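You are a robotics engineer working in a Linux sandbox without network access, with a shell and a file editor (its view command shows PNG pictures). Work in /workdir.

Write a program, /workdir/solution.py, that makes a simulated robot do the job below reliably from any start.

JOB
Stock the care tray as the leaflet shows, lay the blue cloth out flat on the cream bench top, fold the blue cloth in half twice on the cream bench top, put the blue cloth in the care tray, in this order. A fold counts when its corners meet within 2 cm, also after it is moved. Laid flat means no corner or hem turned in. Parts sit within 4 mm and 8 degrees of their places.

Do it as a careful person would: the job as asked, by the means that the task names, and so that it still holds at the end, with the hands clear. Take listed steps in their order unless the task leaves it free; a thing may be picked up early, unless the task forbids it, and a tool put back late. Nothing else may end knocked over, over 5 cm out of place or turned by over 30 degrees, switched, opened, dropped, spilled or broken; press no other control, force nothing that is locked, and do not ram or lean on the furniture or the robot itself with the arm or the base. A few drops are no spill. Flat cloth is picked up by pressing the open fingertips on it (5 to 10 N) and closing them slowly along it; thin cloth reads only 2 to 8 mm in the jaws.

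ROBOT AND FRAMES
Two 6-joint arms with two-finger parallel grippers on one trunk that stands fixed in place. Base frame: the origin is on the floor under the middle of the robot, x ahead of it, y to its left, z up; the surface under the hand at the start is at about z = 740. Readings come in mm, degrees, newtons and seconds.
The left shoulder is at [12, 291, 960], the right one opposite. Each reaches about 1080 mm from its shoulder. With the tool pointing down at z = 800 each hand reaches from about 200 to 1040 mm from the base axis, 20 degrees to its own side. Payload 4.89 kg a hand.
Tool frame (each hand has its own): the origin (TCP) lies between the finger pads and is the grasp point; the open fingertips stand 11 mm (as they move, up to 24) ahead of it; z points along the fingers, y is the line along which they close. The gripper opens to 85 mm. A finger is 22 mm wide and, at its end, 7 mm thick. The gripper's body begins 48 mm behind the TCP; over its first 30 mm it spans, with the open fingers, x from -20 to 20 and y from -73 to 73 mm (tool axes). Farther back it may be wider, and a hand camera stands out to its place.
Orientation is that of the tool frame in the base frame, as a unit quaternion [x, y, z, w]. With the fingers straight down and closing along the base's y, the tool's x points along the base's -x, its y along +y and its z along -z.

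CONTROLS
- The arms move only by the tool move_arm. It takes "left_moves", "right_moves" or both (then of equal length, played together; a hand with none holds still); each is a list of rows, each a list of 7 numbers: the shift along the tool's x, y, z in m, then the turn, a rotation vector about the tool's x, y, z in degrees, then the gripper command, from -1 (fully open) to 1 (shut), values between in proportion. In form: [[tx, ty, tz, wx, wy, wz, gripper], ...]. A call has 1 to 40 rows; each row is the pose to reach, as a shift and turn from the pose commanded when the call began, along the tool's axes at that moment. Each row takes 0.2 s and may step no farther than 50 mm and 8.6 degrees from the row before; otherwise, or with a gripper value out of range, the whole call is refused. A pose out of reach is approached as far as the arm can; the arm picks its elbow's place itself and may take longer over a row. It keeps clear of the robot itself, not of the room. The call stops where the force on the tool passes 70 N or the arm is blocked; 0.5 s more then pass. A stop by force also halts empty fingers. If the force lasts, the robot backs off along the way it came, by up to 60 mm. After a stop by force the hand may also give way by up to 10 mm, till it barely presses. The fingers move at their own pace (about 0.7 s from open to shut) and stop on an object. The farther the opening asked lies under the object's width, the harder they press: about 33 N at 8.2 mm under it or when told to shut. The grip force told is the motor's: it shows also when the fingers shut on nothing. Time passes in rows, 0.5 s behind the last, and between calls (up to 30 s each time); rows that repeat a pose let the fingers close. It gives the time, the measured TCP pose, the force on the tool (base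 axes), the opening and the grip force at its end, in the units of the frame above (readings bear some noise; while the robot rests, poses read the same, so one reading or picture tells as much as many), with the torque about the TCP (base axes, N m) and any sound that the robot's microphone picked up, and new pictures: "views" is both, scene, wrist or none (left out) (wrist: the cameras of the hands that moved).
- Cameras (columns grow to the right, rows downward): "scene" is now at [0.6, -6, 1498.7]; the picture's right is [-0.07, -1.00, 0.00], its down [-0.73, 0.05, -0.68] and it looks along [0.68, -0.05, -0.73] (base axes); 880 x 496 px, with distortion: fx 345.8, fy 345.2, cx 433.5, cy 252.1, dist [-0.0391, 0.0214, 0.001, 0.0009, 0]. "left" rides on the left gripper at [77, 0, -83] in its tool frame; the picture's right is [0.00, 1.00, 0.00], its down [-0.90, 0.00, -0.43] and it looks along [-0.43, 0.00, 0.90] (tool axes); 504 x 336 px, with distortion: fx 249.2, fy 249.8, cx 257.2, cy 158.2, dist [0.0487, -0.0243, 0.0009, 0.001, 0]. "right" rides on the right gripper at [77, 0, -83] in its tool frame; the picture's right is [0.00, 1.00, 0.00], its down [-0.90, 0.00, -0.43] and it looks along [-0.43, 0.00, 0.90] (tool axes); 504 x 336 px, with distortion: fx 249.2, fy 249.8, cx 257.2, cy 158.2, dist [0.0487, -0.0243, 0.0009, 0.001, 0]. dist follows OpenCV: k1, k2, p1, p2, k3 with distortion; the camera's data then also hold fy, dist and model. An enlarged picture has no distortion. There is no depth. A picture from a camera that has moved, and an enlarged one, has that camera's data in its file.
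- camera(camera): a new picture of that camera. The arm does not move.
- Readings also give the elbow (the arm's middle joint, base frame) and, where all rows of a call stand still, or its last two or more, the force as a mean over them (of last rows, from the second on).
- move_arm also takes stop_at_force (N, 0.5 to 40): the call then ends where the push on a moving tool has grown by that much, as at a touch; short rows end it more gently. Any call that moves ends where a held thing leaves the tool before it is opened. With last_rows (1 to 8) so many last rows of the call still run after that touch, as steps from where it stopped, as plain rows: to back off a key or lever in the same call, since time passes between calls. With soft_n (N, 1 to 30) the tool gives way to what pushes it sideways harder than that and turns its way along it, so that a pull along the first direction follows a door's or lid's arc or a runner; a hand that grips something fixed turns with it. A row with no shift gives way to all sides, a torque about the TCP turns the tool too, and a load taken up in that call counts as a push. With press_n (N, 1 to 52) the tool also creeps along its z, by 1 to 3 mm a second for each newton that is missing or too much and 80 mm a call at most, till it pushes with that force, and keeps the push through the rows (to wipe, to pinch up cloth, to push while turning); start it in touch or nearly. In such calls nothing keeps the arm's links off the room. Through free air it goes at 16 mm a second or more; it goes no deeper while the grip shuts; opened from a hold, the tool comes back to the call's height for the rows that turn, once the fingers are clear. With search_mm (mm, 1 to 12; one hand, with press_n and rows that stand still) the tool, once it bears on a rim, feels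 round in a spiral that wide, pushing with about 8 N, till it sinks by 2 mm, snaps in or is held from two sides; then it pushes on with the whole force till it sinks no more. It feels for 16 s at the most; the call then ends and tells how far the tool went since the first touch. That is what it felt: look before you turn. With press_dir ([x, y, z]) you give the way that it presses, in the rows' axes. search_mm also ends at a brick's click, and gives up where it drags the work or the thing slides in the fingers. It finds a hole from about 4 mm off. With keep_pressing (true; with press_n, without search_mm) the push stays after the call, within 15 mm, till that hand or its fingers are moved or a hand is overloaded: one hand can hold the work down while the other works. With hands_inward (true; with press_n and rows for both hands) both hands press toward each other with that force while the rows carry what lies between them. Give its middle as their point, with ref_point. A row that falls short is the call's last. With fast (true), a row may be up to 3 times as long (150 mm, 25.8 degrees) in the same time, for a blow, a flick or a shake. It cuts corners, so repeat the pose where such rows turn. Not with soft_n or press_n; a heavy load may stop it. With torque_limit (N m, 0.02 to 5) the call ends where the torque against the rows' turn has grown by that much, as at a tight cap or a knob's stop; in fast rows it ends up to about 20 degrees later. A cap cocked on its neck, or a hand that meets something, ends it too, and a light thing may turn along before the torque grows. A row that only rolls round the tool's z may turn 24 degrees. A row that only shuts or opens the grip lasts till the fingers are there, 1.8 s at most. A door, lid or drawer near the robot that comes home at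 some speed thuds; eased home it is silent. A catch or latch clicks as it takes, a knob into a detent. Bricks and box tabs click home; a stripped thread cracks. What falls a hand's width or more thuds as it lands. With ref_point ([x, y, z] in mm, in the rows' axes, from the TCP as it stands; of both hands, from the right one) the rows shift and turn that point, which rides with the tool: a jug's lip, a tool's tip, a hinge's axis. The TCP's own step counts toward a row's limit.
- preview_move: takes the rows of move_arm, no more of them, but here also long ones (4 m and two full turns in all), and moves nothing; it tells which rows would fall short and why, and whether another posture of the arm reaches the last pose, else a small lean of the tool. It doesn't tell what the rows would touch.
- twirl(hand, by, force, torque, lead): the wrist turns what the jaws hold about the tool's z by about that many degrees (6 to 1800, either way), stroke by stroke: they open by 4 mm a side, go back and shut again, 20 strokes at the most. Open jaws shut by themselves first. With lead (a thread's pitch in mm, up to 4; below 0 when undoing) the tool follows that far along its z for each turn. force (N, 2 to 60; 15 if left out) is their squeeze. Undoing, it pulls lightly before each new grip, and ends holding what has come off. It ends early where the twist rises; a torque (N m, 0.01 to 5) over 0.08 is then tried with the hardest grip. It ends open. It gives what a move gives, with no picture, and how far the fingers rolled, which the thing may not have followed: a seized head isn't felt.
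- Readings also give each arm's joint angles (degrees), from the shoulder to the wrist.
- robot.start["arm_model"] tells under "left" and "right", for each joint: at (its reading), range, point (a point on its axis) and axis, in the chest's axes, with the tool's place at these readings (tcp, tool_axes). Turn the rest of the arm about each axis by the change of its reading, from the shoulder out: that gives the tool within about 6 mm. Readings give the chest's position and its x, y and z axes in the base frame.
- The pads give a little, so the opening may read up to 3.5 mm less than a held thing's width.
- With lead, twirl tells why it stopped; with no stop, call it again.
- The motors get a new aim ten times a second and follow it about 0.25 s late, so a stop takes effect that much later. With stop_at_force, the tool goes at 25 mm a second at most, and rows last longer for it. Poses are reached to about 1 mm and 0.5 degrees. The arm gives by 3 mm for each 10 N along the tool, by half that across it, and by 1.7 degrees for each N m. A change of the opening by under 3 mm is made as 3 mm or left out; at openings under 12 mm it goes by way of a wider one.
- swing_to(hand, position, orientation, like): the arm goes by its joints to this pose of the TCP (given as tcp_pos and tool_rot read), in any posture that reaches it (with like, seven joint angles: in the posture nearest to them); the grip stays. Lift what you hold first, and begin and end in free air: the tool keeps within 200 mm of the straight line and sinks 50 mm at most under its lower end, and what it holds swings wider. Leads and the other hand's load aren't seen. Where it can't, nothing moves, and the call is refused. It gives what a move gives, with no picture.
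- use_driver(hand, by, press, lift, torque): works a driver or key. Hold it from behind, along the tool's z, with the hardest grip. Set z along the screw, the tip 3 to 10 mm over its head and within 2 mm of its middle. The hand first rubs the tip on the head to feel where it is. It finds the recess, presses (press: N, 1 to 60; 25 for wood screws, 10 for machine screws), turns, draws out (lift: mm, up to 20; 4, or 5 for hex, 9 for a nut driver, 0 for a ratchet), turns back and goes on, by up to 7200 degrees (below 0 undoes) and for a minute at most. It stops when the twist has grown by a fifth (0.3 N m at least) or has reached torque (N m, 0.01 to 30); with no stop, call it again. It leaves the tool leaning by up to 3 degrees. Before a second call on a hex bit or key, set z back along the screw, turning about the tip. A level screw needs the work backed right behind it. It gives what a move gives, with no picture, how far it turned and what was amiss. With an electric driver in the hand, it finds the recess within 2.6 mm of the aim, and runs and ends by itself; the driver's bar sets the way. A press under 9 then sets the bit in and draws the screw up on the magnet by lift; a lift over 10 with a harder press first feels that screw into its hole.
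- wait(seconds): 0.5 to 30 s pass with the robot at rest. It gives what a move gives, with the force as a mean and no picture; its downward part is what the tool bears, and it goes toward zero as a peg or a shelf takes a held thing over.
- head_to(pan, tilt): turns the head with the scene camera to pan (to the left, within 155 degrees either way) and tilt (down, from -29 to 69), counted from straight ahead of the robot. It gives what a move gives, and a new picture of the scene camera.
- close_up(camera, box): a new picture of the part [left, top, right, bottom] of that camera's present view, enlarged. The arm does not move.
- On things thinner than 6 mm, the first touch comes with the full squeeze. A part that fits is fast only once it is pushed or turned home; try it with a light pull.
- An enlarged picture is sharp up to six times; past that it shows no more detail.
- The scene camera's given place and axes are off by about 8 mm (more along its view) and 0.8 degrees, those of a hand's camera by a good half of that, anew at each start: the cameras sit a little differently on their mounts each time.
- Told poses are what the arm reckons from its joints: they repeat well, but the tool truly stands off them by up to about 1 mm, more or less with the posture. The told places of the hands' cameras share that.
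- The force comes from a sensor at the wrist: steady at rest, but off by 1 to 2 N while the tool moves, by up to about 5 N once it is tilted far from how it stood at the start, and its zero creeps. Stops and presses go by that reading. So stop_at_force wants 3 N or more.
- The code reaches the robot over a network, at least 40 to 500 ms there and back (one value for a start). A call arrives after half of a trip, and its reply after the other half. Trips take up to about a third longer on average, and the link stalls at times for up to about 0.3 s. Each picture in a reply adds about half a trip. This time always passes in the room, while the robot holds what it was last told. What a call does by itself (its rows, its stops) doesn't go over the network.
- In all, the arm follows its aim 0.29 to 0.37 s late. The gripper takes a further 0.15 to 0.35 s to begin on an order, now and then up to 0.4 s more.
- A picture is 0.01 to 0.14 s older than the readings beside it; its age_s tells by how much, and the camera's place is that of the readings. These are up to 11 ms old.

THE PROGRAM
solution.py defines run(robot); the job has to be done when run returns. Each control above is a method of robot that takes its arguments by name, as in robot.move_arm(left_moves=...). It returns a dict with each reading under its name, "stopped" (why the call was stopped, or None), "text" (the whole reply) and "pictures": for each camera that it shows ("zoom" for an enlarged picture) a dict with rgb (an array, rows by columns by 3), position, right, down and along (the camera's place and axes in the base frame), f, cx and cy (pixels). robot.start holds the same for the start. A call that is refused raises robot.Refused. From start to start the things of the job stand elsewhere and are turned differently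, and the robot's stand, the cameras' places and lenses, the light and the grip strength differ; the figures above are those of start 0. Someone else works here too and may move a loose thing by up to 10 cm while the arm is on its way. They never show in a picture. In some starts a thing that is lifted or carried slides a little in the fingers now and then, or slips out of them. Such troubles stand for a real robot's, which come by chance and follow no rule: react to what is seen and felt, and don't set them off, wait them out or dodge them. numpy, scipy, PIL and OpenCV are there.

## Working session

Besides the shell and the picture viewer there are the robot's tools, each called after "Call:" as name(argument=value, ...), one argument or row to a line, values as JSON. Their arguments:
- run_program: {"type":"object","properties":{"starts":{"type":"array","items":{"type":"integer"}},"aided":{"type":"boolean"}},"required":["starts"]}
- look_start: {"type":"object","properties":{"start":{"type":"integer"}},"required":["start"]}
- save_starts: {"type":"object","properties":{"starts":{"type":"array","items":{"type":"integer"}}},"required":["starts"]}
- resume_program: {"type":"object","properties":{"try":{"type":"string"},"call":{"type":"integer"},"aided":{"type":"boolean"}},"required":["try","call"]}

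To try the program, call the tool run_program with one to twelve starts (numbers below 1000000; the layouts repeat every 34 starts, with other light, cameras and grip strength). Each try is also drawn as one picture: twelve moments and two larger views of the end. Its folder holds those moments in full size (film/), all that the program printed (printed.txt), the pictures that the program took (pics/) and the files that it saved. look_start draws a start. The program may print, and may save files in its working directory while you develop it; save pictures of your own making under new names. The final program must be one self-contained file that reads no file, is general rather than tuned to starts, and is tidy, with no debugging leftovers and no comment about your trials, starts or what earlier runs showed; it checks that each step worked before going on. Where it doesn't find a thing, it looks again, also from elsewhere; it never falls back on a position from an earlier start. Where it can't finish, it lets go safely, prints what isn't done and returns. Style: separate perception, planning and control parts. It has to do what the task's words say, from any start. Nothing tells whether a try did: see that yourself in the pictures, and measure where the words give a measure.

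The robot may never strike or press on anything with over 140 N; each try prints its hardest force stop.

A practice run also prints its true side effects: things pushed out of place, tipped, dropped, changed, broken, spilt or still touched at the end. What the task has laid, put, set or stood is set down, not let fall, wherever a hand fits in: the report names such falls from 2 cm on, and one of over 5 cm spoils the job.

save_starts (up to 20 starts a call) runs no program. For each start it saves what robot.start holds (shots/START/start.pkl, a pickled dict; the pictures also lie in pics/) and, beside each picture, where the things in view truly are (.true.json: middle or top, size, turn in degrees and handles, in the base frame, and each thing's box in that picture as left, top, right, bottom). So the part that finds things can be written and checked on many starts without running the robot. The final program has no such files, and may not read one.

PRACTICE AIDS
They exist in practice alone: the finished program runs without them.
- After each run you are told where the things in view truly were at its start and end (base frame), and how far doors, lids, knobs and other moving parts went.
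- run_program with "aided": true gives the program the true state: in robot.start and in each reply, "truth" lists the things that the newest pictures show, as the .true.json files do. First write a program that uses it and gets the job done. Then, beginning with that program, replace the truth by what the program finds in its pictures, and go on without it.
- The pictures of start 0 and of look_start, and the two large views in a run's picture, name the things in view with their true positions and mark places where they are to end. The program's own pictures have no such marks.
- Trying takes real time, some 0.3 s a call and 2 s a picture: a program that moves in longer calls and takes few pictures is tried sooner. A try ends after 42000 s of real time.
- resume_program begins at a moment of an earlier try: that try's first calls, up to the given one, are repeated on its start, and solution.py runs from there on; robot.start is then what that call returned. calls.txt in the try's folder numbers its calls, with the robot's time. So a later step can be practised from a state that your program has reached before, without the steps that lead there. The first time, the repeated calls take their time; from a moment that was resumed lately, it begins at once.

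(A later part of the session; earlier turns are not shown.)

```bash
cd /workdir && cat src/g_arms.py src/h_grasps.py
```

```text
# ======================================================================================
# Planning
# ======================================================================================

CAMERA_ON_TOOL = np.array([77.0, 0.0, -83.0])
FULL_OPENING = 85.0


def fingertip_lead(opening):
    """How far the fingertips stand ahead of the TCP."""
    return 24.0 - 13.0 * (opening / FULL_OPENING) ** 2.3


def hand_spheres(opening):
    """Fingers, gripper body and camera as spheres (x, y, z, radius) in the tool's frame."""
    half, tip = opening / 2, fingertip_lead(opening)
    spheres = [(0, 0, z, 39) for z in (-95, -130, -165)] + [(0, 0, -70, 24), (45, 0, -100, 17), (77, 0, -90, 25)]
    spheres += [(-36, 0, z, 17) for z in (-85, -115)]
    for side in (-1, 1):
        spheres += [(x, side * (half + 4), z, 5) for x in (-6, 6) for z in (tip - 5, tip - 15)]
        spheres += [(0, side * (half + 10), tip - 30, 12), (0, side * (half + 14), tip - 48, 16),
                    (0, side * (38 + half * 0.38), -62, 20)]
    return np.array(spheres, float)


class Arm:
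    """Reach and bulk of one arm, with its elbow up."""
    UPPER, FORE, OFFSET, WRIST, TOOL = 425.0, 392.0, 134.0, 100.0, 242.0
    CLOSEST, ROLL, NOD, SWING = 205.0, 171.0, 169.0, 70.0

    def __init__(self, hand, start):
        self.hand, self.side = hand, 1.0 if hand == "left" else -1.0
        self.base = np.array(start["chest position"], float) + start["arm_model"][hand]["point"][0]

    def facing(self, pose):
        """Bearing of the plane in which the arm bends."""
        reach = pose.p - self.TOOL * pose.R[:, 2] - self.base
        return bearing(reach) + self.side * math.degrees(math.asin(self.OFFSET / max(apart(reach, (0, 0)), 135.0)))

    def _wrist(self, pose):
        outward = heading(self.facing(pose))
        normal = np.array([-outward[1], outward[0], 0.0])
        link = unit(cross(pose.R[:, 2], normal))
        centre = pose.p - self.TOOL * pose.R[:, 2]
        knuckle = centre - self.WRIST * link - self.base
        return outward, -self.side * normal, link, centre, knuckle @ outward, knuckle[2]

    def _bend(self, out, up):
        """How far the upper arm and the forearm rise over the level, in radians."""
        stretch = min(max(math.hypot(out, up), 40.0), self.UPPER + self.FORE - 1e-6)
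        return tuple(math.atan2(up, out) + way * math.acos((near ** 2 + stretch ** 2 - far ** 2) / (2 * near * stretch))
                     for way, near, far in ((1, self.UPPER, self.FORE), (-1, self.FORE, self.UPPER)))

    def slack(self, pose):
        """Room left to the ends of the arm's range, in mm; negative out of reach."""
        outward, inward, link, centre, out, up = self._wrist(pose)
        stretch = math.hypot(out, up)
        roll = math.degrees(math.acos(min(max(-link @ pose.R[:, 0], -1.0), 1.0)))
        nod = math.degrees(math.atan2(link[2], link @ outward) - self._bend(out, up)[1])
        swing = math.degrees(math.asin(min(abs(pose.R[:, 2] @ inward), 1.0)))
        return min(self.UPPER + self.FORE - stretch, stretch - self.CLOSEST, apart(centre, self.base) - 180.0,
                   5.0 * min(self.ROLL - roll, self.NOD - nod, self.SWING - swing))

    def spheres(self, pose, opening):
        outward, inward, link, centre, out, up = self._wrist(pose)
        rise = self._bend(out, up)[0]
        elbow = self.base + self.UPPER * (math.cos(rise) * outward + math.sin(rise) * UP)
        end = self.base + out * outward + up * UP
        knuckle = centre - self.WRIST * link
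        links = ((self.base + 138 * inward, elbow + 138 * inward, 6, 62), (elbow + 150 * inward, elbow, 3, 62),
                 (elbow, end, 8, 46), (end - 15 * inward, knuckle, 4, 44), (knuckle - 15 * link, centre, 3, 44),
                 (centre - 15 * pose.R[:, 2], centre + 50 * pose.R[:, 2], 2, 44))
        parts = [np.column_stack([first + np.outer(np.arange(count) / (count - 1), last - first), [radius] * count])
                 for first, last, count, radius in links]
        hand = hand_spheres(opening)
        hand[:, :3] = pose.p + hand[:, :3] @ pose.R.T
        return np.vstack(parts + [hand])

    def own_gap(self, pose):
        """From the hand to the upper arm and the forearm, and from the arm to the plate that it stands on."""
        spheres = self.spheres(pose, FULL_OPENING)
        plate = Placed(self.base, 0).box_distance(spheres[9:, :3], (-500, -1100, -900), (109, 1100, -158))
        return min(gap_between(spheres[:15], spheres[26:]) - 5, (plate - spheres[9:, 3]).min())

    def _lean_and_yaw(self, pose):
        axis = cross(-UP, pose.R[:, 2])
        lean = unit(axis) * math.degrees(math.atan2(norm(axis), -pose.R[2, 2]))
        facing = self.facing(pose)
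        return lean, facing + wrap(yaw_of(rotation(-lean) @ pose.R) - facing)

    def steps_between(self, first, last, pace):
        (lean, yaw), (last_lean, last_yaw) = self._lean_and_yaw(first), self._lean_and_yaw(last)
        turn = math.hypot(norm(last_lean - lean), last_yaw - yaw)
        return max(1, math.ceil(norm(last.p - first.p) / pace), math.ceil(turn / 7.5))

    def between(self, first, last, count):
        """count poses up to the last one, rolling the way round that the wrist allows."""
        (lean, yaw), (last_lean, last_yaw) = self._lean_and_yaw(first), self._lean_and_yaw(last)
        return [Pose(first.p + t * (last.p - first.p),
                     rotation(lean + t * (last_lean - lean)) @ tool_axes(yaw + t * (last_yaw - yaw)))
                for t in np.arange(1, count + 1) / count]

    def reaching(self, yaw, place, slack=15.0, most=36):
        """The pose with this yaw that leans outward no more than it has to; place gives the TCP for the axes."""
        upright = tool_axes(yaw)
        outward = bearing(place(upright) - self.base)
        for lean in range(0, most + 1, 3):
            axes = leaned(upright, outward, lean)
            pose = Pose(place(axes), axes)
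            if self.slack(pose) >= slack:
                return pose
        return None

    def viewpoint(self, target, distance, yaw, sight=(-12.0, 0.0), most=36):
        """A pose from which the hand's camera sees the target; sight: angles from the tool's z to its x and y."""
        ray = unit([math.tan(math.radians(sight[0])), math.tan(math.radians(sight[1])), 1.0])
        return self.reaching(yaw, lambda axes: target - axes @ (ray * distance + CAMERA_ON_TOOL), most=most)

    def rest(self):
        """Out of the way, and out of the scene camera's sight of the bench."""
        return Pose(np.array([400.0, self.side * 520.0, 1060.0]), tool_axes(0))


def gap_between(spheres, others):
    distances = np.linalg.norm(spheres[:, None, :3] - others[None, :, :3], axis=2)
    return float((distances - spheres[:, 3:] - others[:, 3]).min())


def item_spheres(item):
    kind = item.kind
    heights = np.linspace(kind.radius, kind.height - kind.radius, 4)
    return np.column_stack([item.foot + heights[:, None] * item.axis, [kind.radius * 1.25] * 4])


def item_distance(item, points):
    along = (points - item.foot) @ item.axis
    radial = np.linalg.norm(points - item.foot - along[..., None] * item.axis, axis=-1)
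    distances = []
    for low, high, radius, _, _ in item.kind.bands:
        out = np.stack([radial - radius, np.maximum(low - along, along - high)], -1)
        distances.append(np.linalg.norm(np.maximum(out, 0), axis=-1) + np.minimum(out.max(-1), 0))
    return np.min(distances, 0)


class World:
    """What is known of the things on the bench.

    heap: points of the cloth while it is to be left alone; shunned: poses in which a hand failed to clasp it."""

    def __init__(self):
        self.bench = self.tray = self.leaflet = self.heap = None
        self.items = {}
        self.stocked, self.shunned = [], []

    def empty_holes(self):
        return [kind for kind in LEAFLET_ORDER if kind not in self.stocked]

    def standing(self):
        seated = [Item(kind, self.tray.hole(kind, Tray.FLOOR), UP) for kind in self.stocked]
        return seated + [item for kind, item in self.items.items() if kind not in self.stocked]

    def distance(self, points, but=None):
        """From the points to the nearest thing, leaving out the item of one kind."""
        distances = [thing.distance(points) for thing in (self.tray, self.leaflet) if thing]
        distances += [item_distance(item, points) for item in self.standing() if item.kind is not but]
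        if self.heap is not None:
            distances.append(np.linalg.norm(points[..., None, :] - self.heap, axis=-1).min(-1) - 35)
        return np.min(distances, 0) if distances else np.full(points.shape[:-1], 1e3)

    def resting_places(self, plan, kind, in_tray=False, gap=-8.0):
        """The places of the plan where an item could be, with this gap to other things."""
        points = plan.points.reshape(-1, 3)
        points = points[self.bench.inset(points) > 0]
        heights = self.tray.support(points)
        points = (points + heights[:, None] * UP)[(heights == 0) | in_tray]
        return points[self.distance(points + UP * kind.radius, kind) > kind.radius + gap]

    def roomy_places(self, near, kind):
        """Places on the bench with room all round, the nearest first."""
        points = self.resting_places(Plan.around(near, 500, BENCH_Z, 50.0), kind)
        points = points[(self.distance(points + UP * 20, kind) > 85) & (self.bench.inset(points) > 70)]
        return sorted(points, key=lambda point: apart(point, near))

    def over_bench(self, points):
        return self.bench.distance(points) if self.bench else points[:, 2] - BENCH_Z

    def clearance(self, spheres, but=None):
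        """From the spheres to the nearest thing, and from all but the fingers to the bench."""
        bulky = spheres[spheres[:, 3] > 16]
        return float(min((self.distance(spheres[:, :3], but) - spheres[:, 3]).min(),
                         (self.over_bench(bulky[:, :3]) - bulky[:, 3]).min(initial=1e3)))


def plan_route(arm, world, start, goal, opening, others, load=None, pace=45.0):
    """Poses from start to goal that keep clear of things and of the other arm, as low and direct as may be.

    load: the held item, in the tool's frame."""
    def room(pose):
        spheres = arm.spheres(pose, opening)
        free = min(world.clearance(spheres, load and load.kind), gap_between(spheres, others) - 15)
        if load:
            carried = item_spheres(Item(load.kind, pose.p + pose.R @ load.foot, pose.R @ load.axis))
            free = min(free, (world.distance(carried[:, :3], load.kind) - carried[:, 3]).min() + 12)
        return free

    needed = min(20.0, room(start) - 2, room(goal) - 2)
    low = max(start.p[2], goal.p[2])
    detours = [[]]
    for pull in (0.0, 0.12, 0.3):
        for z in (low, low + 30, low + 70, low + 130):
            detours.append([Pose(at(pose.p + pull * (arm.base - pose.p), z), pose.R) for pose in (start, goal)])
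    detours.append([Pose(start.p + UP * 40, start.R), arm.rest(), Pose(goal.p + UP * 40, goal.R)])
    for detour in detours:
        stations, poses = [start] + detour + [goal], []
        for first, last in zip(stations, stations[1:]):
            if norm(last.p - first.p) > 0.01 or last is goal or not np.allclose(first.R, last.R):
                poses += arm.between(first, last, arm.steps_between(first, last, pace))
        halfway = [Pose((a.p + b.p) / 2, b.R) for a, b in zip([start] + poses, poses)]
        if all(arm.slack(pose) > 1 for pose in poses) and all(room(pose) >= needed for pose in poses + halfway):
            return poses
    return None


Grasp = namedtuple("Grasp", "cost hand yaw pitch seat_yaw")


def open_for(kind):
    return 2 * kind.radius + 16


def grasp_pose(kind, foot, yaw, pitch, lift=0.0):
    return Pose(foot + UP * (kind.hold + lift + 0.2 * pitch), tool_axes(yaw, pitch))


def grasp_room(arm, world, kind, foot, yaw, pitch):
    """Clearance for coming down on an upright item; negative if the arm cannot."""
    poses = [grasp_pose(kind, foot, yaw, pitch, lift) for lift in (0, 35, kind.height - kind.hold + 50)]
    if min(arm.slack(pose) for pose in poses) < 12:
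        return -1e3
    return min(world.clearance(arm.spheres(pose, open_for(kind)), kind) for pose in poses)


def crowding(room):
    return 3.0 * max(0.0, 16.0 - room)


def plan_grasps(arms, world, item, seat, turn=None):
    """Ways to take an upright item to a seat, the best first; turn is the one that its label asks for."""
    kind, yaws, plans = item.kind, np.arange(-180, 180, 10), []
    for arm, pitch in itertools.product(arms.values(), (0, 10, 20, 30)):
        if len(plans) > 200 and pitch:
            continue
        takes = [(yaw, grasp_room(arm, world, kind, item.foot, yaw, pitch)) for yaw in yaws]
        seats = [(yaw, grasp_room(arm, world, kind, seat, yaw, pitch)) for yaw in yaws]
        facings = [bearing(place - arm.base) for place in (item.foot, seat)]
        for (yaw, room), (seat_yaw, seat_room) in itertools.product(takes, seats):
            if min(room, seat_room) > 2:
                cost = (crowding(room) + crowding(seat_room) + 1.5 * pitch + 0.02 * apart(seat, arm.base)
                        + 0.04 * (abs(wrap(yaw - facings[0])) + abs(wrap(seat_yaw - facings[1]))))
                if turn is not None:
                    left = wrap(turn - (seat_yaw - yaw))
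                    seat_yaw, cost = (seat_yaw + left, cost) if abs(left) <= 5 else (seat_yaw, cost + 15 + 0.1 * abs(left))
                plans.append(Grasp(cost, arm.hand, float(yaw), pitch, float(seat_yaw)))
    return sorted(plans)


def plan_stroke(arms, world, kind, turn):
    """Hand, pitch, first and last yaw for as much of a turn of a seated item as there is room for."""
    seat, best = world.tray.hole(kind, Tray.FLOOR), None
    for arm, pitch in itertools.product(arms.values(), (0, 15)):
        facing = bearing(seat - arm.base)
        yaws = facing + math.copysign(1, turn) * np.arange(-150, 151, 5)
        free = [grasp_room(arm, world, kind, seat, yaw, pitch) > 5 for yaw in yaws]
        for i in np.flatnonzero(free):
            span = min(abs(turn), 5.0 * (len(list(itertools.takewhile(bool, free[i:]))) - 1))
            last = yaws[i] + math.copysign(span, turn)
            merit = span - pitch - 0.02 * abs((yaws[i] + last) / 2 - facing)
            if span > 0 and (best is None or merit > best[0]):
                best = (merit, arm.hand, pitch, float(yaws[i]), float(last))
    return best and best[1:]


def plan_relay(arms, world, item):
    """A grasp and a place on the bench from where the item can be taken to its hole, or None."""
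    seat = world.tray.hole(item.kind, Tray.FLOOR)
    for place in world.roomy_places((item.foot + seat) / 2, item.kind)[:12]:
        first = plan_grasps(arms, world, item, place)
        if first and plan_grasps(arms, world, Item(item.kind, place, UP), seat):
            return first[0], place
    return None


def grip_width(item, closing):
    """The item's size along the line on which the fingers close."""
    return item.kind.height if abs(item.axis @ closing) > 0.7 else 2 * item.kind.radius


def fallen_grasp(item, turn, pitch, offset):
    """The pose that takes a fallen item with the fingertips just clear of what it lies on.

    turn and pitch count from its axis; offset is from its middle, the way that the hand faces."""
    along = bearing(item.axis)
    axes, slant = tool_axes(along + turn, pitch), rotation(heading(along - 90) * rise_of(item.axis))
    depth = min(8, item.kind.radius - 11 * abs(axes[2, 0]) - 2) / -axes[2, 2]
    reach = offset * heading(along + turn) + axes[:, 2] * (depth - fingertip_lead(grip_width(item, slant @ axes[:, 1])))
    return Pose(middle_of(item) + slant @ reach, slant @ axes)


def fits_from_above(arm, world, kind, pose, opening):
    poses = [Pose(pose.p + UP * height, pose.R) for height in (0, 25, 70)]
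    return all(arm.slack(each) > 8 and world.clearance(arm.spheres(each, opening), kind) > 0.5 for each in poses)


def plan_putting(arm, world, item, take, places, standing):
    """The pose that puts a fallen item down on one of the places: standing, or lying so that it can be stood up."""
    kind, along = item.kind, bearing(item.axis)
    raised = rotation(heading(along - 90) * (90 * standing - rise_of(item.axis)))
    for place, aside in itertools.product(places, (0, -45, 45) if standing else (130, 230)):
        turn = rotation(UP * (bearing(place - arm.base) + aside - along)) @ raised
        middle = place + UP * (kind.height / 2 if standing else kind.radius)
        put = Pose(middle + turn @ (take.p - middle_of(item)), turn @ take.R)
        if fits_from_above(arm, world, kind, put, FULL_OPENING):
            return put
    return None


def plan_righting(arms, world, item):
    """How to take a fallen item and put it down: upright if that can be, else lying so that it can be righted.

    Returns the hand, the pose and the opening to take it with and the pose to put it down in, or None."""
    kind, places = item.kind, world.roomy_places(item.foot, item.kind)[:25]
    grasps = [(0, pitch, 0.1 * kind.height) for pitch in (-52, -42)]
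    grasps += [(turn, pitch, way * share * kind.height) for share in (0.1, -0.1, -0.3) for pitch in (0, 25, -25)
               for turn, way in ((0, 1), (180, -1))]
    if kind.height < FULL_OPENING - 8:
        grasps += itertools.product((90, -90), (0, 20), (0, 6.5, -6.5))
    for turn, pitch, offset in grasps:
        take = fallen_grasp(item, turn, pitch, offset)
        for play, arm in itertools.product((13, 7), sorted(arms.values(), key=lambda arm: apart(arm.base, item.foot))):
            opening = grip_width(item, take.R[:, 1]) + play
            put = fits_from_above(arm, world, kind, take, opening) and plan_putting(arm, world, item, take, places, pitch < -40)
            if put:
                return arm.hand, take, opening, put
    return None


def plan_nudge(arms, world, item, length=35.0):
    """How to drag a fallen item out into the open under the fingertips: hand, opening, first and last pose. Or None."""
    kind, along, spine = item.kind, bearing(item.axis), item_spheres(item)[:, :3]
    ways = sorted(map(heading, along + np.arange(0, 360, 45)),
                  key=lambda way: -min(world.distance(spine + length * way, kind).min(), world.bench.inset(spine + length * way).min()))
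    top = middle_of(item) + UP * kind.radius / max(apart(item.axis, (0, 0)), 0.6)
    for way, turn, offset, pitch, arm in itertools.product(ways[:3], (0, 180, 90, -90), (0, 7), (0, 20), arms.values()):
        opening = 0.0 if turn % 180 or offset else max(2 * kind.radius - 21, 0.0)
        poses = [fingertips_at(top + way * (offset + shift), tool_axes(along + turn, pitch), opening) for shift in (0, length)]
        if all(fits_from_above(arm, world, kind, pose, opening) for pose in poses):
            return arm.hand, opening, poses
    return None
```

```bash
cd /workdir && cat src/m_control.py src/r_run.py src/z_debug.py; cat ed.py
```

```text
# ======================================================================================
# Control
# ======================================================================================

class Control:
    """The robot's arms, grippers and cameras."""

    def __init__(self, robot, world):
        self.robot, self.world, self.state = robot, world, dict(robot.start)
        self.arms = {hand: Arm(hand, robot.start) for hand in HANDS}
        self.asked = {hand: min(self.opening(hand), FULL_OPENING) for hand in HANDS}
        self.loads = dict.fromkeys(HANDS)
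        self.mounts = {camera: np.zeros(6) for camera in ("scene", *HANDS)}

    def call(self, control, **arguments):
        reply = getattr(self.robot, control)(**arguments)
        self.state.update(reply)
        return reply

    def pose(self, hand):
        return Pose(np.array(self.state[hand + "_tcp_pos"], float),
                    Rotation.from_quat(self.state[hand + "_tool_rot"]).as_matrix())

    def opening(self, hand):
        return float(self.state[hand + "_opening"])

    def force(self, hand):
        return np.array(self.state[hand + "_ft_force"], float)

    def carried(self, hand):
        load, pose = self.loads[hand], self.pose(hand)
        return Item(load.kind, pose.p + pose.R @ load.foot, pose.R @ load.axis)

    def spheres(self, hand):
        return self.arms[hand].spheres(self.pose(hand), self.opening(hand))

    def _rows(self, hand, poses, openings):
        """Rows count from the commanded pose, which lies off the measured one by what the arm gives."""
        now, force = self.pose(hand), self.force(hand)
        give = (now.R.T @ force) * (0.15, 0.15, 0.3) if norm(force) > 3 else np.zeros(3)
        return [[*((now.R.T @ (pose.p - now.p) + give) / 1000).tolist(), *rotation_vector(now.R.T @ pose.R).tolist(),
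                 1 - 2 * min(max(float(opening), 0.0), FULL_OPENING) / FULL_OPENING]
                for pose, opening in zip(poses, openings)]

    def play(self, paths, openings=None, **options):
        """Plays equally long lists of poses, by hand. Returns why the move stopped early, or None."""
        count = len(next(iter(paths.values())))
        openings = {hand: np.broadcast_to((openings or self.asked).get(hand, self.asked[hand]), count)
                    for hand in paths}
        for first in range(0, count, 40):
            part = slice(first, first + 40)
            reply = self.call("move_arm", **options, **{hand + "_moves": self._rows(hand, path[part], openings[hand][part])
                                                        for hand, path in paths.items()})
            self.asked.update({hand: float(openings[hand][part][-1]) for hand in paths})
            if reply["stopped"]:
                return reply["stopped"]
            if not options and any(norm(self.pose(hand).p - path[part][-1].p) > 12 for hand, path in paths.items()):
                return "fell short"
        return None

    def move(self, stations, pace=45.0, openings=None, **options):
        """Moves the hands in step along straight lines through their stations."""
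        paths = {hand: [self.pose(hand)] for hand in stations}
        for goals in zip(*stations.values()):
            count = max(self.arms[hand].steps_between(paths[hand][-1], goal, pace) for hand, goal in zip(stations, goals))
            for hand, goal in zip(stations, goals):
                paths[hand] += self.arms[hand].between(paths[hand][-1], goal, count)
        return self.play({hand: path[1:] for hand, path in paths.items()}, openings, **options)

    def lift(self, hands, height, pace=30.0):
        """Straight up, or as far as the arms reach."""
        goals = {}
        for hand in hands:
            now = self.pose(hand)
            poses = [Pose(now.p + UP * height * share, now.R) for share in (1.0, 0.75, 0.5, 0.25)]
            goals[hand] = [next((pose for pose in poses if self.arms[hand].slack(pose) > 2), now)]
        return self.move(goals, pace)

    def grip(self, hands, opening, **options):
        return self.play({hand: [self.pose(hand)] for hand in hands}, dict.fromkeys(hands, opening), **options)

    def route(self, hand, goal, opening=None, pace=45.0):
        width = max(self.opening(hand), opening or 0.0)
        return plan_route(self.arms[hand], self.world, self.pose(hand), goal, width, self.spheres(OTHER[hand]),
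                          self.loads[hand], pace)

    def travel(self, hand, goal, opening=None, pace=45.0):
        """Takes a hand to a pose in free air by a clear way. Returns why it did not get there, or None."""
        poses = self.route(hand, goal, opening, pace)
        if poses is None:
            return "no clear way"
        return self.play({hand: poses}, None if opening is None else {hand: opening})

    def rest(self, hands=HANDS):
        for hand in sorted(hands, key=lambda hand: -self.pose(hand).p[2]):
            goal, now = self.arms[hand].rest(), self.pose(hand)
            if norm(now.p - goal.p) > 10:
                self.travel(hand, goal)

    def _view(self, picture, camera):
        return View(picture, camera, self.mounts[camera]).hide(np.vstack([self.spheres(hand) for hand in HANDS]))

    def turn_head(self, target):
        sight = np.asarray(target, float) - self.robot.start["pictures"]["scene"]["position"]
        reply = self.call("head_to", pan=bearing(sight), tilt=math.degrees(math.atan2(-sight[2], apart(sight, (0, 0)))))
        return self._view(reply["pictures"]["scene"], "scene")

    def look(self, camera):
        return self._view(self.call("camera", camera=camera)["pictures"][camera], camera)

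    def enlarge(self, view, points, margin=0.0):
        """An enlarged picture of the part of the camera's present view that holds the points."""
        points = np.atleast_2d(points)
        pixels = view.project(points)
        pad = margin * view.focal[0] / max(((points - view.eye) @ view.axes[:, 2]).min(), 30.0)
        low = np.clip(pixels.min(0) - pad, 0, view.size - 24)
        high = np.clip(pixels.max(0) + pad, low + 24, view.size)
        reply = self.call("close_up", camera=view.camera, box=[int(value) for value in (*low, *high)])
        return self._view(reply["pictures"]["zoom"], view.camera)

    def look_closely(self, camera, points, margin):
        return self.enlarge(self.look(camera), points, margin)


def let_go_of_all(stocking, folding):
    """Sets down whatever the hands hold and takes them out of the way."""
    control = stocking.control
    for hand in HANDS:
        if control.loads[hand]:
            stocking.put_down(hand)
        elif folding.holding([hand]):
            folding.lower(hand)
            folding.release([hand])
    control.rest()


def run(robot):
    world = World()
    control = Control(robot, world)
    survey = Survey(control)
    stocking, folding = Stocking(control, survey), Folding(control, survey)
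    try:
        survey.first_look()
        stocking.run()
        save_cal(robot, control, survey); note("STOCKED")
        folding.run()
        note("DONE")
        print("Done: the tray is stocked, and the cloth lies folded in it.")
    except Exception as trouble:
        note(traceback.format_exc())
        undone = [f"put the {kind.name} in its hole" for kind in world.empty_holes()] + list(Folding.STEPS[folding.steps_done:])
        print(f"Stopped: {trouble}. Not done: {'; '.join(undone)}.")
    try:
        let_go_of_all(stocking, folding)
    except robot.Refused as refusal:
        print(f"The hands could not be taken clear: {refusal}")


import traceback, pickle, time
_LOG = open("log.txt", "w")
_C = []
def _fmt(a):
    if isinstance(a, (float, np.floating)): return "%.2f" % a if abs(a) < 10 else "%.1f" % a
    if isinstance(a, np.ndarray): return np.array2string(a, precision=1, suppress_small=True, separator=",", max_line_width=300).replace(" ", "").replace("\n", "")
    if isinstance(a, (tuple, list)): return "(" + " ".join(_fmt(x) for x in a) + ")"
    return str(a)
def note(*a):
    print("%5.0f" % (_C[0].state["clock"] if _C else 0), "#%d" % _N[0], *map(_fmt, a), file=_LOG, flush=True)
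_N = [0]
_call = Control.call
def _logged(self, control, **k):
    if not _C: _C.append(self)
    r = _call(self, control, **k); _N[0] += 1
    if r.get("stopped"): note("   STOP", r["stopped"][:150])
    if "sound" in r.get("text", "") or "thud" in r.get("text", ""): note("   SOUND", [l for l in r["text"].split("\n") if "sound" in l or "thud" in l])
    return r
Control.call = _logged
_play = Control.play
def _played(self, paths, openings=None, **o):
    r = _play(self, paths, openings, **o)
    if r == "fell short": note("   SHORT", {h: _fmt(self.pose(h).p - p[-1].p) for h, p in paths.items()}, [l for l in self.state["text"].split("\n") if not l.startswith(("left_", "right_", "chest", "head", "clock"))])
    return r
Control.play = _played
_travel = Control.travel
def _travelled(self, hand, goal, *a, **k):
    r = _travel(self, hand, goal, *a, **k)
    if r == "no clear way": note("   NOWAY", hand, self.pose(hand).p, goal.p)
    return r
Control.travel = _travelled
def truth(name):
    for t in _C[0].state.get("truth") or []:
        if t["name"] == name and "centre" in t: return t
ROUNDS = 14
_S = [0]
def cloth_truth():
    t = truth("blue cloth")
    if not t: return None
    return t
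def show(outline, views):
    _S[0] += 1
    plan = Plan.around(outline.centre, 240, BENCH_Z + 2, 1.0)
    im = np.full(plan.points.shape, np.nan)
    for v in views: im = np.where(np.isnan(im), v.colours(plan.points), im)
    im = np.ascontiguousarray((np.nan_to_num(im) * 1.3).clip(0, 255)[::-1, ::-1, ::-1].astype(np.uint8))
    px = lambda p: (int(479 - plan.cell(p)[1]), int(479 - plan.cell(p)[0]))
    for t in outline.tips:
        cv2.line(im, px(t.point), px(t.point + heading(t.inward) * 16), (0, 255, 255), 1)
        cv2.putText(im, "%d/%d" % (t.angle, t.squareness * 10), px(t.point - heading(t.inward) * 12), 0, 0.5, (0, 0, 0), 1)
    t = cloth_truth(); txt = "%d #%d" % (_S[0], _N[0])
    if t:
        for i, c in enumerate(t["own_corners"]): cv2.circle(im, px(c), 4, (0, 0, 255), 2 if c[2] < 747 else 1)
        txt += " " + str(t.get("lies_open", ""))
        note("TRUE", t.get("lies_open"), np.array(t["own_corners"]))
    if outline.area > 0.78 * 290 ** 2:
        C = outline.corners()
        note("FACT", outline.area / 290 ** 2, t and t["lies_open"], "sides", np.array(side_lengths(C)).round(), "skew", apart(*C[::2]) - apart(*C[1::2]), "blunt", np.array([outline.bluntness(c) for c in C]).round())
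    cv2.putText(im, txt, (4, 26), 0, 0.9, (0, 0, 200), 2)
    cv2.imwrite("cl_%02d.png" % _S[0], im)
    pickle.dump((outline, t), open("cl_%02d.pkl" % _S[0], "wb")) if False else np.save("cl_%02d.npy" % _S[0], outline.points)
def hang(): pass
def own():
    t = truth("blue cloth"); return np.array(t["own_corners"], float) if t else None
def drawn(before, firsts):
    if before is None: return
    _C[0].look("left"); now = own()
    if now is None: return
    f = Placed((firsts["left"].p + firsts["right"].p) / 2, bearing(firsts["left"].p - firsts["right"].p) - 90)
    note("drawn", f.local(before)[:, :2].round(), "du", (f.local(now) - f.local(before))[:, 0].round())
def hung():
    c = _C[0]
    if c.state.get("truth") is None: return
    m = (c.pose("left").p + c.pose("right").p) / 2; c.look_closely("scene", m - UP * 70, 170)
    if own() is not None: note("PIC", _N[0], "hang", Placed(m, bearing(c.pose("left").p - m) - 90).local(own()).round())
def report(tag, frame, outline):
    C = own(); Q, miss = outline.quadrangle(); K = outline.corners(); k = int(np.argmax([(Q[i] + Q[(i + 1) % 4]) @ frame.axes[0] for i in range(4)]))
    sil = ("sil", np.roll(side_lengths(Q), -k).round(), np.roll(side_lengths(K), -k).round(), miss.max(), outline.area / 290 ** 2)
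    if C is None: return note("GAP", tag, *sil)
    L = frame.local(C); D = np.linalg.norm(C[:, None] - C[None], axis=2)
    pairs = sorted((D[i, j], i, j) for i in range(4) for j in range(i))
    if pairs[2][0] > 100:
        out = []
        for d, i, j in sorted(pairs[:2], key=lambda p: -L[p[1], 1]):
            lo, hi = sorted((i, j), key=lambda k: C[k, 2]); out.append((round(d), (L[hi] - L[lo]).round()))
        note("GAP", tag, out, *sil)
    else:
        o = np.argsort(C[:, 2], kind="stable"); note("GAP", tag, round(D.max()), o, (L[o] - L[o[0]])[1:].round(), *sil)
    pickle.dump((tag, frame.centre, frame.yaw, outline.points, C), open("gap_%02d.pkl" % _S[0], "wb"))
def save_cal(robot, control, survey):
    w, st = control.world, robot.start
    pickle.dump((control.mounts, survey.references, [(t.centre, t.yaw) for t in (w.bench, w.tray, w.leaflet)],
                 {"arm_model": st["arm_model"], "chest position": st["chest position"], "pictures": {"scene": {"position": st["pictures"]["scene"]["position"]}}}, True), open("cal.pkl", "wb"))
def bl(fresh=False):
    if _C[0].state.get("truth") is None: return None
    if fresh: _C[0].look("left")
    o = own(); return None if o is None else _C[0].world.bench.local(o).round()
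def _p(f): return f if f.endswith('.py') else '/workdir/src/'+f+'.py'
def sub(f,a,b,n=1):
    p=_p(f); s=open(p).read(); assert s.count(a)>=1 and (n!=1 or s.count(a)==1),(f,s.count(a),a); open(p,'w').write(s.replace(a,b))
def cut(f,a,b,new):
    p=_p(f); s=open(p).read(); i=s.index(a); j=s.index(b,i) if b else len(s); open(p,'w').write(s[:i]+new+s[j:])
```

```bash
cd /workdir && cat src/q_cloth.py
```

```text
def part(stations, first, last):
    return {hand: poses[first:last] for hand, poses in stations.items()}


class ClothHandling:
    """Looks at the cloth, pinches it and lays it down."""

    def __init__(self, control, survey):
        self.control, self.survey, self.world, self.arms = control, survey, control.world, control.arms
        self.near = None

    def find(self):
        """Finds the cloth anywhere on the bench, from the head."""
        control, world = self.control, self.world
        control.rest()
        for aside in (0, 350, -350):
            view = control.turn_head(world.bench.point(250, aside))
            points = spot_cloth(view, self.survey.reference(view), world.bench)
            if points is not None:
                return at(points.mean(0), BENCH_Z)
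        raise Trouble("the blue cloth was not found")

    def look(self, distance=480, height=2.0):
        """The cloth's whole outline, from a hand's camera."""
        control, views = self.control, []
        for attempt in range(5):
            if self.near is None:
                self.near, views = self.find(), []
            hand = self.survey.overlook(self.near, distance + 20 * attempt, sights=(-18, -28, -5))
            if hand:
                box = [self.near + (x, y, 0) for x in (-0.45 * distance, 0.45 * distance) for y in (-0.45 * distance, 0.45 * distance)]
                whole = control.look(hand)
                views = [control.enlarge(whole, box), whole] + views
                outline = see_cloth(views, [self.survey.reference(view) for view in views], self.near, self.world.bench,
                                    BENCH_Z + height)
                if outline.whole:
                    self.near = at(outline.centre, BENCH_Z)
                    show(outline, views)
                    self.survey.watch_tray(whole)
                    self.world.bench = refine_bench(whole, self.world.bench, self.survey.reference(whole), self.near)
                    return outline
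            self.near = at(outline.centre, BENCH_Z) if hand and outline.area > 4000 else None
        raise Trouble("the blue cloth could not be seen whole")

    def hover(self, poses, opening, height=50):
        """Brings the hands over their poses; a hand without one goes to rest."""
        control = self.control
        control.rest([hand for hand in HANDS if hand not in poses])
        goals = {hand: Pose(pose.p + UP * height, pose.R) for hand, pose in poses.items()}
        for aside in (0, 90, 180):
            for hand in sorted(goals, key=lambda hand: norm(control.pose(hand).p - goals[hand].p)):
                back = unit(at(self.arms[hand].base - goals[hand].p)) + UP * 0.3
                control.travel(hand, Pose(goals[hand].p + aside * back, goals[hand].R), opening)
            stations = {hand: [control.pose(hand), goals[hand]] for hand in goals}
            if (max(norm(first.p - last.p) for first, last in stations.values()) < 1.1 * aside + 5
                    and clear_way(self.arms, self.world, stations)):
                return not (aside and control.move({hand: [goal] for hand, goal in goals.items()}))
        return False

    def unmoved(self, outline):
        """Whether the hands' cameras see the flat cloth where it was."""
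        views = [self.control.look(hand) for hand in HANDS]
        return outline.agrees(views, [self.survey.reference(view) for view in views])

    def pinch(self, poses, opening, force=6, thickness=2.0):
        """Presses the open fingertips on the cloth and closes them. True if all hands have some of it."""
        control = self.control
        control.move({hand: [Pose(pose.p + UP * thickness, pose.R)] for hand, pose in poses.items()}, 18)
        control.play({hand: [control.pose(hand)] * 4 for hand in poses}, dict.fromkeys(poses, [opening] * 3 + [0.0]),
                     press_n=force)
        first = [(control.opening(hand), control.state[hand + "_grip_force"]) for hand in poses]
        control.play({hand: [Pose(control.pose(hand).p + UP * 4, control.pose(hand).R)] * 3 for hand in poses})
        note("pinched", first, [(hand, control.opening(hand), control.state[hand + "_grip_force"], lean_of(poses[hand])) for hand in poses])
        return self.holding(poses)

    def holding(self, hands):
        return all(self.control.asked[hand] < 1 < self.control.opening(hand) + 0.1 for hand in hands)

    def release(self, hands, opening=36.0, force=None):
        """Opens the fingers and lifts them; pressing while they open smooths out what they have gathered."""
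        control = self.control
        if force:
            control.play({hand: [control.pose(hand)] * 3 for hand in hands}, dict.fromkeys(hands, (0.0, 0.0, opening)),
                         press_n=force)
        else:
            control.grip(hands, opening)
        control.lift(hands, 60, 20)

    def follow(self, stations, pace=30.0):
        """Carries the cloth through the stations. False if a hand has lost it or was stopped."""
        stopped = self.control.move(stations, pace)
        if stopped or not self.holding(stations): note("LOST", [self.control.opening(hand) for hand in stations])
        return not stopped and self.holding(stations)

    def shift(self, outline, stations):
        """Pins all layers of the cloth under the fingertips and slides it. False if it was left as it lay."""
        control = self.control
        if not (self.hover({hand: poses[0] for hand, poses in stations.items()}, 0.0) and self.unmoved(outline)):
            return False
        control.move({hand: [Pose(poses[0].p + UP * 6, poses[0].R)] for hand, poses in stations.items()}, 18)
        legs = {hand: list(zip(poses, poses[1:])) for hand, poses in stations.items()}
        longest = max(apart(first.p, last.p) for first, last in itertools.chain(*legs.values()))
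        count, paths = min(34 // len(legs["left"]), 2 + int(longest / 7)), {}
        for hand, poses in stations.items():
            path = [poses[0]] * 4 + [pose for leg in legs[hand] for pose in self.arms[hand].between(*leg, count)] + [poses[-1]] * 2
            paths[hand] = [Pose(pose.p + UP * 6, pose.R) for pose in path]
        control.play(paths, press_n=14)
        note("SHIFT", [(lean_of(p[0]), lean_of(p[-1]), control.pose(h).p - p[-1].p) for h, p in stations.items()])
        control.lift(HANDS, 50, 25)
        return True


class Spreading(ClothHandling):
    """Lays the cloth out flat."""

    def __init__(self, control, survey):
        super().__init__(control, survey)
        self.site = self.lines = self.planned_for = None
        self.marks, self.missed, self.random = [], [], np.random.default_rng(0)

    def choose_site(self):
        if self.planned_for is not self.world.tray:
            self.site, self.planned_for = plan_site(self.arms, self.world), self.world.tray
            if self.site is None:
                raise Trouble("there is no room to spread the cloth")
            self.lines = trail_lines(self.arms, self.world, self.site)
            note("site", self.site.centre, self.site.yaw)

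    def lay_flat(self):
        """Returns the outline of the flat cloth."""
        self.world.heap, areas, scrapes = None, [], 0
        for _ in range(ROUNDS):
            outline = self.smooth(self.look())
            if outline.is_open() and outline.is_flat(2.5):
                note("FLAT")
                return outline
            scrapes = scrapes + 1 if scrapes < 2 and outline.is_open() and self.scrape(outline) else 0
            if scrapes:
                continue
            self.choose_site()
            areas = areas + [outline.area] if len(self.marks) == 2 else []
            stuck = len(areas) >= 3 and areas[-1] < min(1.05 * max(areas[:-2]), 0.75 * CLOTH_SIDE ** 2)
            choices = choose_tips(outline, self.marks, self.missed, stuck, self.random)
            if not any(self.spread(outline, choice) if len(choice) == 2 else self.trail(*choice[0]) for choice in choices):
                raise Trouble("the cloth is out of reach")
        raise Trouble("the cloth is not laid out flat")

    def smooth(self, outline):
        """Draws the corners of an open cloth outward till it is flat. Returns its outline."""
        done = []
        while len(done) < 4 and outline.is_open():
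            corners = outline.corners()
            if outline.is_flat() and not any(unsmoothed(corners, done)):
                break
            held = np.mean([mark.point for mark in self.marks], 0) if self.marks and not done else None
            plans = ((side, plan_smoothing(self.arms, self.world, outline, side, pull))
                     for side in smoothing_order(corners, held, done) for pull in (12, 4, 0))
            side, stations = next((plan for plan in plans if plan[1]), (0, None))
            if not stations:
                break
            done.append(bearing(corners[(side + 1) % 4] - corners[side]) - 90)
            note("SMOOTH", done[-1], own() is not None and [int(np.argmin(np.linalg.norm(own() - p[0].p, axis=1))) for p in stations.values()], apart(*[p.p for p in stations["left"][1:]]))
            if self.hover({hand: poses[0] for hand, poses in stations.items()}, 0.0) and self.unmoved(outline):
                self.slide(stations)
            outline = self.look()
        return outline

    def slide(self, stations):
        """Slides the fingertips to their second station under a light push, skims on to their third, and pats there."""
        control = self.control
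        control.move({hand: [Pose(poses[0].p + UP * 3, poses[0].R)] for hand, poses in stations.items()}, 18)
        shifts = {hand: poses[1].p - poses[0].p for hand, poses in stations.items()}
        shares = np.r_[0, 0, np.linspace(0, 1, 2 + int(max(map(norm, shifts.values())) / 5)), 1]
        control.play({hand: [Pose(control.pose(hand).p + share * shift, control.pose(hand).R) for share in shares]
                      for hand, shift in shifts.items()}, press_n=3)
        control.move({hand: [Pose(control.pose(hand).p + pose.p - poses[1].p + UP * 4.5, pose.R) for pose in poses[1:]]
                      for hand, poses in stations.items()}, 8)
        control.play({hand: [control.pose(hand)] * 3 for hand in stations}, press_n=6)
        control.lift(stations, 50, 25)

    def scrape(self, outline):
        """Lets a corner that is tucked under hang over the front edge and draws it back, which turns it out.

        False if there is no such corner or no way to."""
        arms, world, corners = self.arms, self.world, outline.corners()
        ear, index = max((outline.bluntness(corner), index) for index, corner in enumerate(corners))
        lanes = plan_lanes(arms, world, outline.centre, CLOTH_SIDE, CLOTH_SIDE, plan_fold) if ear >= SMALLEST_EAR else []
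        shifts = [plan_shift(arms, world, np.roll(corners, -first, 0), lane) for first in (index, index - 1) for lane in lanes[:1]]
        note("SCRAPE", ear, lanes, [bool(s) for s in shifts])
        if not any(shifts):
            return False
        self.marks = []
        if self.shift(outline, min(filter(None, shifts), key=lambda shift: shift[0])[1]):
            self.near, overhang = world.bench.point(HALF, lanes[0]), 1.4 * max(ear, 20) + 18
            outline = self.look()
            corners = np.array([outline.whole_corner(corner) for corner in corners_from(outline, world.bench.yaw + 180)])
            pull = abs(world.bench.local(corners[:2])[:, 0]).max() < 45 and plan_pull(arms, world, corners, overhang)
            if pull and self.shift(outline, pull[1]):
                outline = self.look()
                draw = plan_draw_back(arms, world, corners_from(outline, world.bench.yaw + 180), overhang + 25)
                if draw:
                    self.shift(outline, draw[1])
        return True

    def take(self, stations, opening):
        """Pinches the cloth at the first stations. If that fails, notes where, and lets go."""
        control = self.control
        firsts = {hand: poses[0] for hand, poses in stations.items()}
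        if self.hover(firsts, opening) and self.pinch(firsts, opening):
            self.missed, self.marks = [], []
            return True
        self.missed += [poses[0].p for hand, poses in stations.items() if not self.holding([hand])]
        shut = [hand for hand in stations if control.asked[hand] < 1]
        if shut:
            self.release(shut, opening)
        return False

    def trail(self, tip, belief):
        """Takes the cloth by a tip and trails it out on the bench. False if there is no way to."""
        stations = plan_trail(self.arms, self.world, self.lines, bite(self.world, tip, 20))
        note("TRAIL", tip.point, tip.angle, belief, stations and list(stations))
        if stations and self.take(stations, TRAIL.opening):
            self.trail_along(stations, belief)
        return bool(stations)

    def trail_along(self, stations, belief):
        (hand, poses), = stations.items()
        laid = self.follow({hand: poses[1:-3]}) and self.follow({hand: poses[-3:]}, 25)
        if not laid and self.holding([hand]):
            self.lower(hand)
        self.release([hand])
        self.marks = [Mark(at(poses[-1].p, BENCH_Z), belief)] if laid else []
        self.near = at(poses[-1].p + poses[-3].p, 2 * BENCH_Z) / 2 if laid else None

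    def lower(self, hand):
        now = self.control.pose(hand)
        self.control.move({hand: [Pose(at(now.p, min(now.p[2], BENCH_Z + 50)), now.R)]}, 25, stop_at_force=15)

    def recover(self):
        """After a carry has gone wrong: one hand lets go, and the other trails out what it still holds."""
        control = self.control
        keeper = max(HANDS, key=lambda hand: self.holding([hand]))
        control.grip([OTHER[keeper]], PINCH_OPENING)
        control.lift([OTHER[keeper]], 60)
        control.rest([OTHER[keeper]])
        self.choose_site()
        stations = self.holding([keeper]) and plan_trail_on(self.arms, self.world, self.lines, keeper, control.pose(keeper))
        note("RECOVER", keeper, bool(stations))
        if stations:
            self.trail_along(stations, 0.5)
        else:
            if self.holding([keeper]):
                self.lower(keeper)
            self.release([keeper])
            self.near, self.marks = None, []

    def spread(self, outline, choice):
        """Takes the cloth by two tips, draws it taut and lays it on the site. False if there is no way to."""
        tips = [tip for tip, _ in choice]
        stations = plan_spread(self.arms, self.world, self.site, outline, tips)
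        note("SPREAD", [(tip.point[:2], tip.angle, belief) for tip, belief in choice], apart(tips[0].point, tips[1].point), bool(stations))
        if stations and self.take(stations, SPREAD.opening):
            down = (self.follow({hand: poses[1:-3] for hand, poses in stations.items()})
                    and self.stretch({hand: poses[-4:] for hand, poses in stations.items()}))
            if down and self.follow({hand: poses[1:] for hand, poses in down.items()}, 25):
                self.release(HANDS, 48.0, 5)
                self.near = self.site.centre
                for hand, poses in stations.items():
                    belief = min(choice, key=lambda each: apart(each[0].point, poses[0].p))[1]
                    self.marks.append(Mark(at(down[hand][-1].p, BENCH_Z), belief))
            else:
                self.recover()
        return bool(stations)

    def stretch(self, stations):
        """Parts the hands till the cloth pulls on them. Returns the stations for that span, or None if it is lost."""
        control = self.control
        slack = control.force("right") - control.force("left")
        for _ in range(15):
            wider = self.widened(stations, 6)
            if not wider:
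                break
            control.move({hand: poses[:1] * 2 for hand, poses in wider.items()})
            tension = (control.force("right") - control.force("left") - slack) @ self.site.axes[1] / 2
            if not self.holding(HANDS):
                return None
            if tension < 1.5:
                stations = wider
            if tension > 0.6:
                break
        note("   tension", _, apart(stations["left"][-1].p, stations["right"][-1].p), tension if wider else None, control.opening("left"), control.opening("right"))
        hang()
        return stations

    def widened(self, stations, extra):
        """The stations with the hands farther apart, by moving the hand that has more room. None if neither has."""
        options = []
        for hand, side in (("left", 1), ("right", -1)):
            poses = [Pose(pose.p + side * extra * self.site.axes[1], pose.R) for pose in stations[hand]]
            room = min(min(self.arms[hand].slack(pose) for pose in poses), free_margin(self.world, at(poses[-1].p, BENCH_Z)) - 20)
            options.append((room, dict(stations, **{hand: poses})))
        room, wider = max(options, key=lambda option: option[0])
        return wider if room > 2 else None


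class Folding(Spreading):
    """Folds the flat cloth twice and lays it in the tray."""
    STEPS = ("lay the cloth out flat", "fold it in half", "fold it in half again", "put it in the tray")

    def __init__(self, control, survey):
        super().__init__(control, survey)
        self.steps_done, self.turned = 0, 0.0

    def run(self, attempts=5):
        for attempt in range(attempts):
            try:
                return self.go_through()
            except Botched as botch:
                if attempt == attempts - 1:
                    raise
                note("BOTCHED", botch)
                print(f"Beginning again with the cloth: {botch}.")

    def go_through(self):
        self.steps_done, self.marks = 0, []
        outline, ahead = self.lay_flat(), self.world.bench.yaw
        self.steps_done = 1
        outline = self.fold(outline, [ahead + 150, ahead + 210], 480)
        self.check(outline.is_oblong(HALF, CLOTH_SIDE), "the corners of the first fold do not meet")
        outline = self.fold(outline, [ahead + 90, ahead - 90], 400)
        self.check(outline.is_oblong(HALF, HALF), "the corners of the second fold do not meet")
        outline = self.stow(outline, ahead + self.turned)
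        self.check(outline.is_oblong(HALF, HALF) and self.world.tray.holds(outline.points), "it does not lie folded in the tray")

    def check(self, good, fault):
        if not good:
            raise Botched(fault)
        self.steps_done += 1

    def bring_to_edge(self, outline, sides, planner, distance):
        """Slides the cloth till a side that faces one of the bearings overhangs.

        Returns its outline, and its corners as if none of them drooped."""
        arms, world, lanes = self.arms, self.world, None
        for _ in range(5):
            choices = [corners_from(outline, side) for side in sides]
            insets = world.bench.local(choices[0][:2])[:, 0]
            if lanes and abs(insets - 12).max() < 20:
                pulled = choices[0] - np.outer(insets[[0, 1, 1, 0]] + OVERHANG, world.bench.axes[0])
                pull = planner(arms, world, pulled) and plan_pull(arms, world, choices[0])
                if pull and self.shift(outline, pull[1]):
                    outline = self.look(distance)
                    return outline, np.vstack([pulled[:2], corners_from(outline, sides[0])[2:]])
                lanes = lanes[1:] + lanes[:1]
            lanes = lanes or plan_lanes(arms, world, outline.centre, *side_lengths(choices[0])[:2], planner)
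            shifts = [(plan_shift(arms, world, corners, lanes[0]), side) for corners, side in zip(choices, sides)] if lanes else []
            if not any(shift for shift, _ in shifts):
                raise Botched("the cloth cannot be slid to the bench's edge")
            (_, stations), side = min((each for each in shifts if each[0]), key=lambda each: each[0][0])
            if self.shift(outline, stations):
                sides, self.turned = [world.bench.yaw + 180], self.turned + wrap(world.bench.yaw + 180 - side)
                self.near = world.bench.point(apart(*choices[0][1:3]) / 2, lanes[0])
            outline = self.look(distance)
            report("shifted", world.bench, outline)
        raise Botched("the cloth does not stay at the bench's edge")

    def take_hem(self, outline, sides, planner, distance):
        """Brings a side of the cloth to the edge and clasps it. Returns the planner's plan and the cloth's corners."""
        self.turned, self.world.shunned = 0.0, []
        for _ in range(4):
            outline, corners = self.bring_to_edge(outline, sides, planner, distance)
            plan = planner(self.arms, self.world, corners)
            if plan and self.clasp(outline, plan):
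                return plan, corners
            outline, sides = self.look(distance), [self.world.bench.yaw + 180]
        raise Botched("the hands do not get hold of the hem")

    def clasp(self, outline, plan):
        """Takes the overhanging hem between the fingers. Unless both hands have it, they back out again."""
        control = self.control
        note("CLASP", plan.cost, self.world.bench.local(corners_from(outline, self.world.bench.yaw + 180))[:, :2].round(), "true", bl())
        if not (self.hover({hand: poses[0] for hand, poses in plan.coming.items()}, CLOSING[0], 0) and self.unmoved(outline)):
            return False
        stopped = control.move(part(plan.coming, 1, 2), 30) or control.move(part(plan.coming, 2, None), 9)
        if not stopped:
            note("scooped", ["%.0f/%.0f" % (math.degrees(math.asin(q[0].R[:, 2] @ self.world.bench.axes[1])), math.degrees(math.acos(abs(q[0].R[2, 1])))) for q in plan.going.values()])
            control.play({hand: poses + poses[-1:] for hand, poses in plan.closing.items()},
                         dict.fromkeys(HANDS, np.r_[CLOSING[1:], 0, 0]))
            note("clasped", [(control.opening(h), norm(control.force(h))) for h in HANDS], bl(True))
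            if self.holding(HANDS):
                return True
        self.world.shunned += [plan.going[hand][0] for hand in HANDS if not self.holding([hand])]
        if not stopped:
            control.play({hand: poses[::-1] for hand, poses in plan.closing.items()}, dict.fromkeys(HANDS, CLOSING[::-1]))
        control.move({hand: poses[1::-1] for hand, poses in plan.coming.items()}, 12)
        return False

    def carry(self, stations, pace):
        if not self.follow(stations, pace):
            self.recover()
            raise Botched("it has slipped from the fingers")

    def let_go(self, plan):
        self.control.move(part(plan.leaving, 0, 1), 2.1, dict.fromkeys(HANDS, PARTING))
        self.control.move(part(plan.leaving, 1, None), 8)

    def fold(self, outline, sides, distance):
        """Folds the cloth in half, from a side that faces one of the bearings. Returns its outline."""
        control = self.control
        plan, corners = self.take_hem(outline, sides, plan_fold, distance)
        self.carry(part(plan.going, 1, -2), 22)
        for hand, corner, side in (("left", corners[3], 1), ("right", corners[2], -1)):
            view = control.look(hand)
            drift = corner_drift(view, self.survey.reference(view), corner, self.world.bench.yaw + 45 * side)
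            note("PIC", _N[0], "drift", drift, bl())
            for poses in (plan.going, plan.leaving):
                poses[hand] = [Pose(pose.p + drift, pose.R) for pose in poses[hand]]
        self.follow(part(plan.going, -2, None), 14)
        note("down", bl(True))
        self.let_go(plan)
        self.near = np.average(corners, 0, (1, 1, 3, 3))
        outline = self.look(0.8 * distance)
        report("fold", self.world.bench, outline); note("at", bl())
        return outline

    def stow(self, outline, side):
        """Lays the folded cloth in the compartment, held by the side that faces a bearing. Returns its outline."""
        world = self.world
        plan, _ = self.take_hem(outline, [side], plan_stowing, 300)
        self.carry(part(plan.going, 1, -len(DESCENT)), 22)
        planned_for = world.tray
        self.survey.glance_at_tray()
        if world.tray is not planned_for:
            for hand, poses in itertools.product(HANDS, (plan.going, plan.leaving)):
                poses[hand] = moved_with(poses[hand][-1 - len(DESCENT):], planned_for, world.tray)
            if not clear_way(self.arms, world, {hand: plan.going[hand] + plan.leaving[hand] for hand in HANDS}):
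                self.recover()
                raise Botched("the tray has been moved")
        self.carry(part(plan.going, -1 - len(DESCENT), -2), 14)
        self.follow(part(plan.going, -2, None), 10)
        hung()
        self.let_go(plan)
        self.near = at(world.tray.compartment(), BENCH_Z)
        outline = self.look(330, 10)
        report("stow", self.world.bench, outline)
        return outline
```

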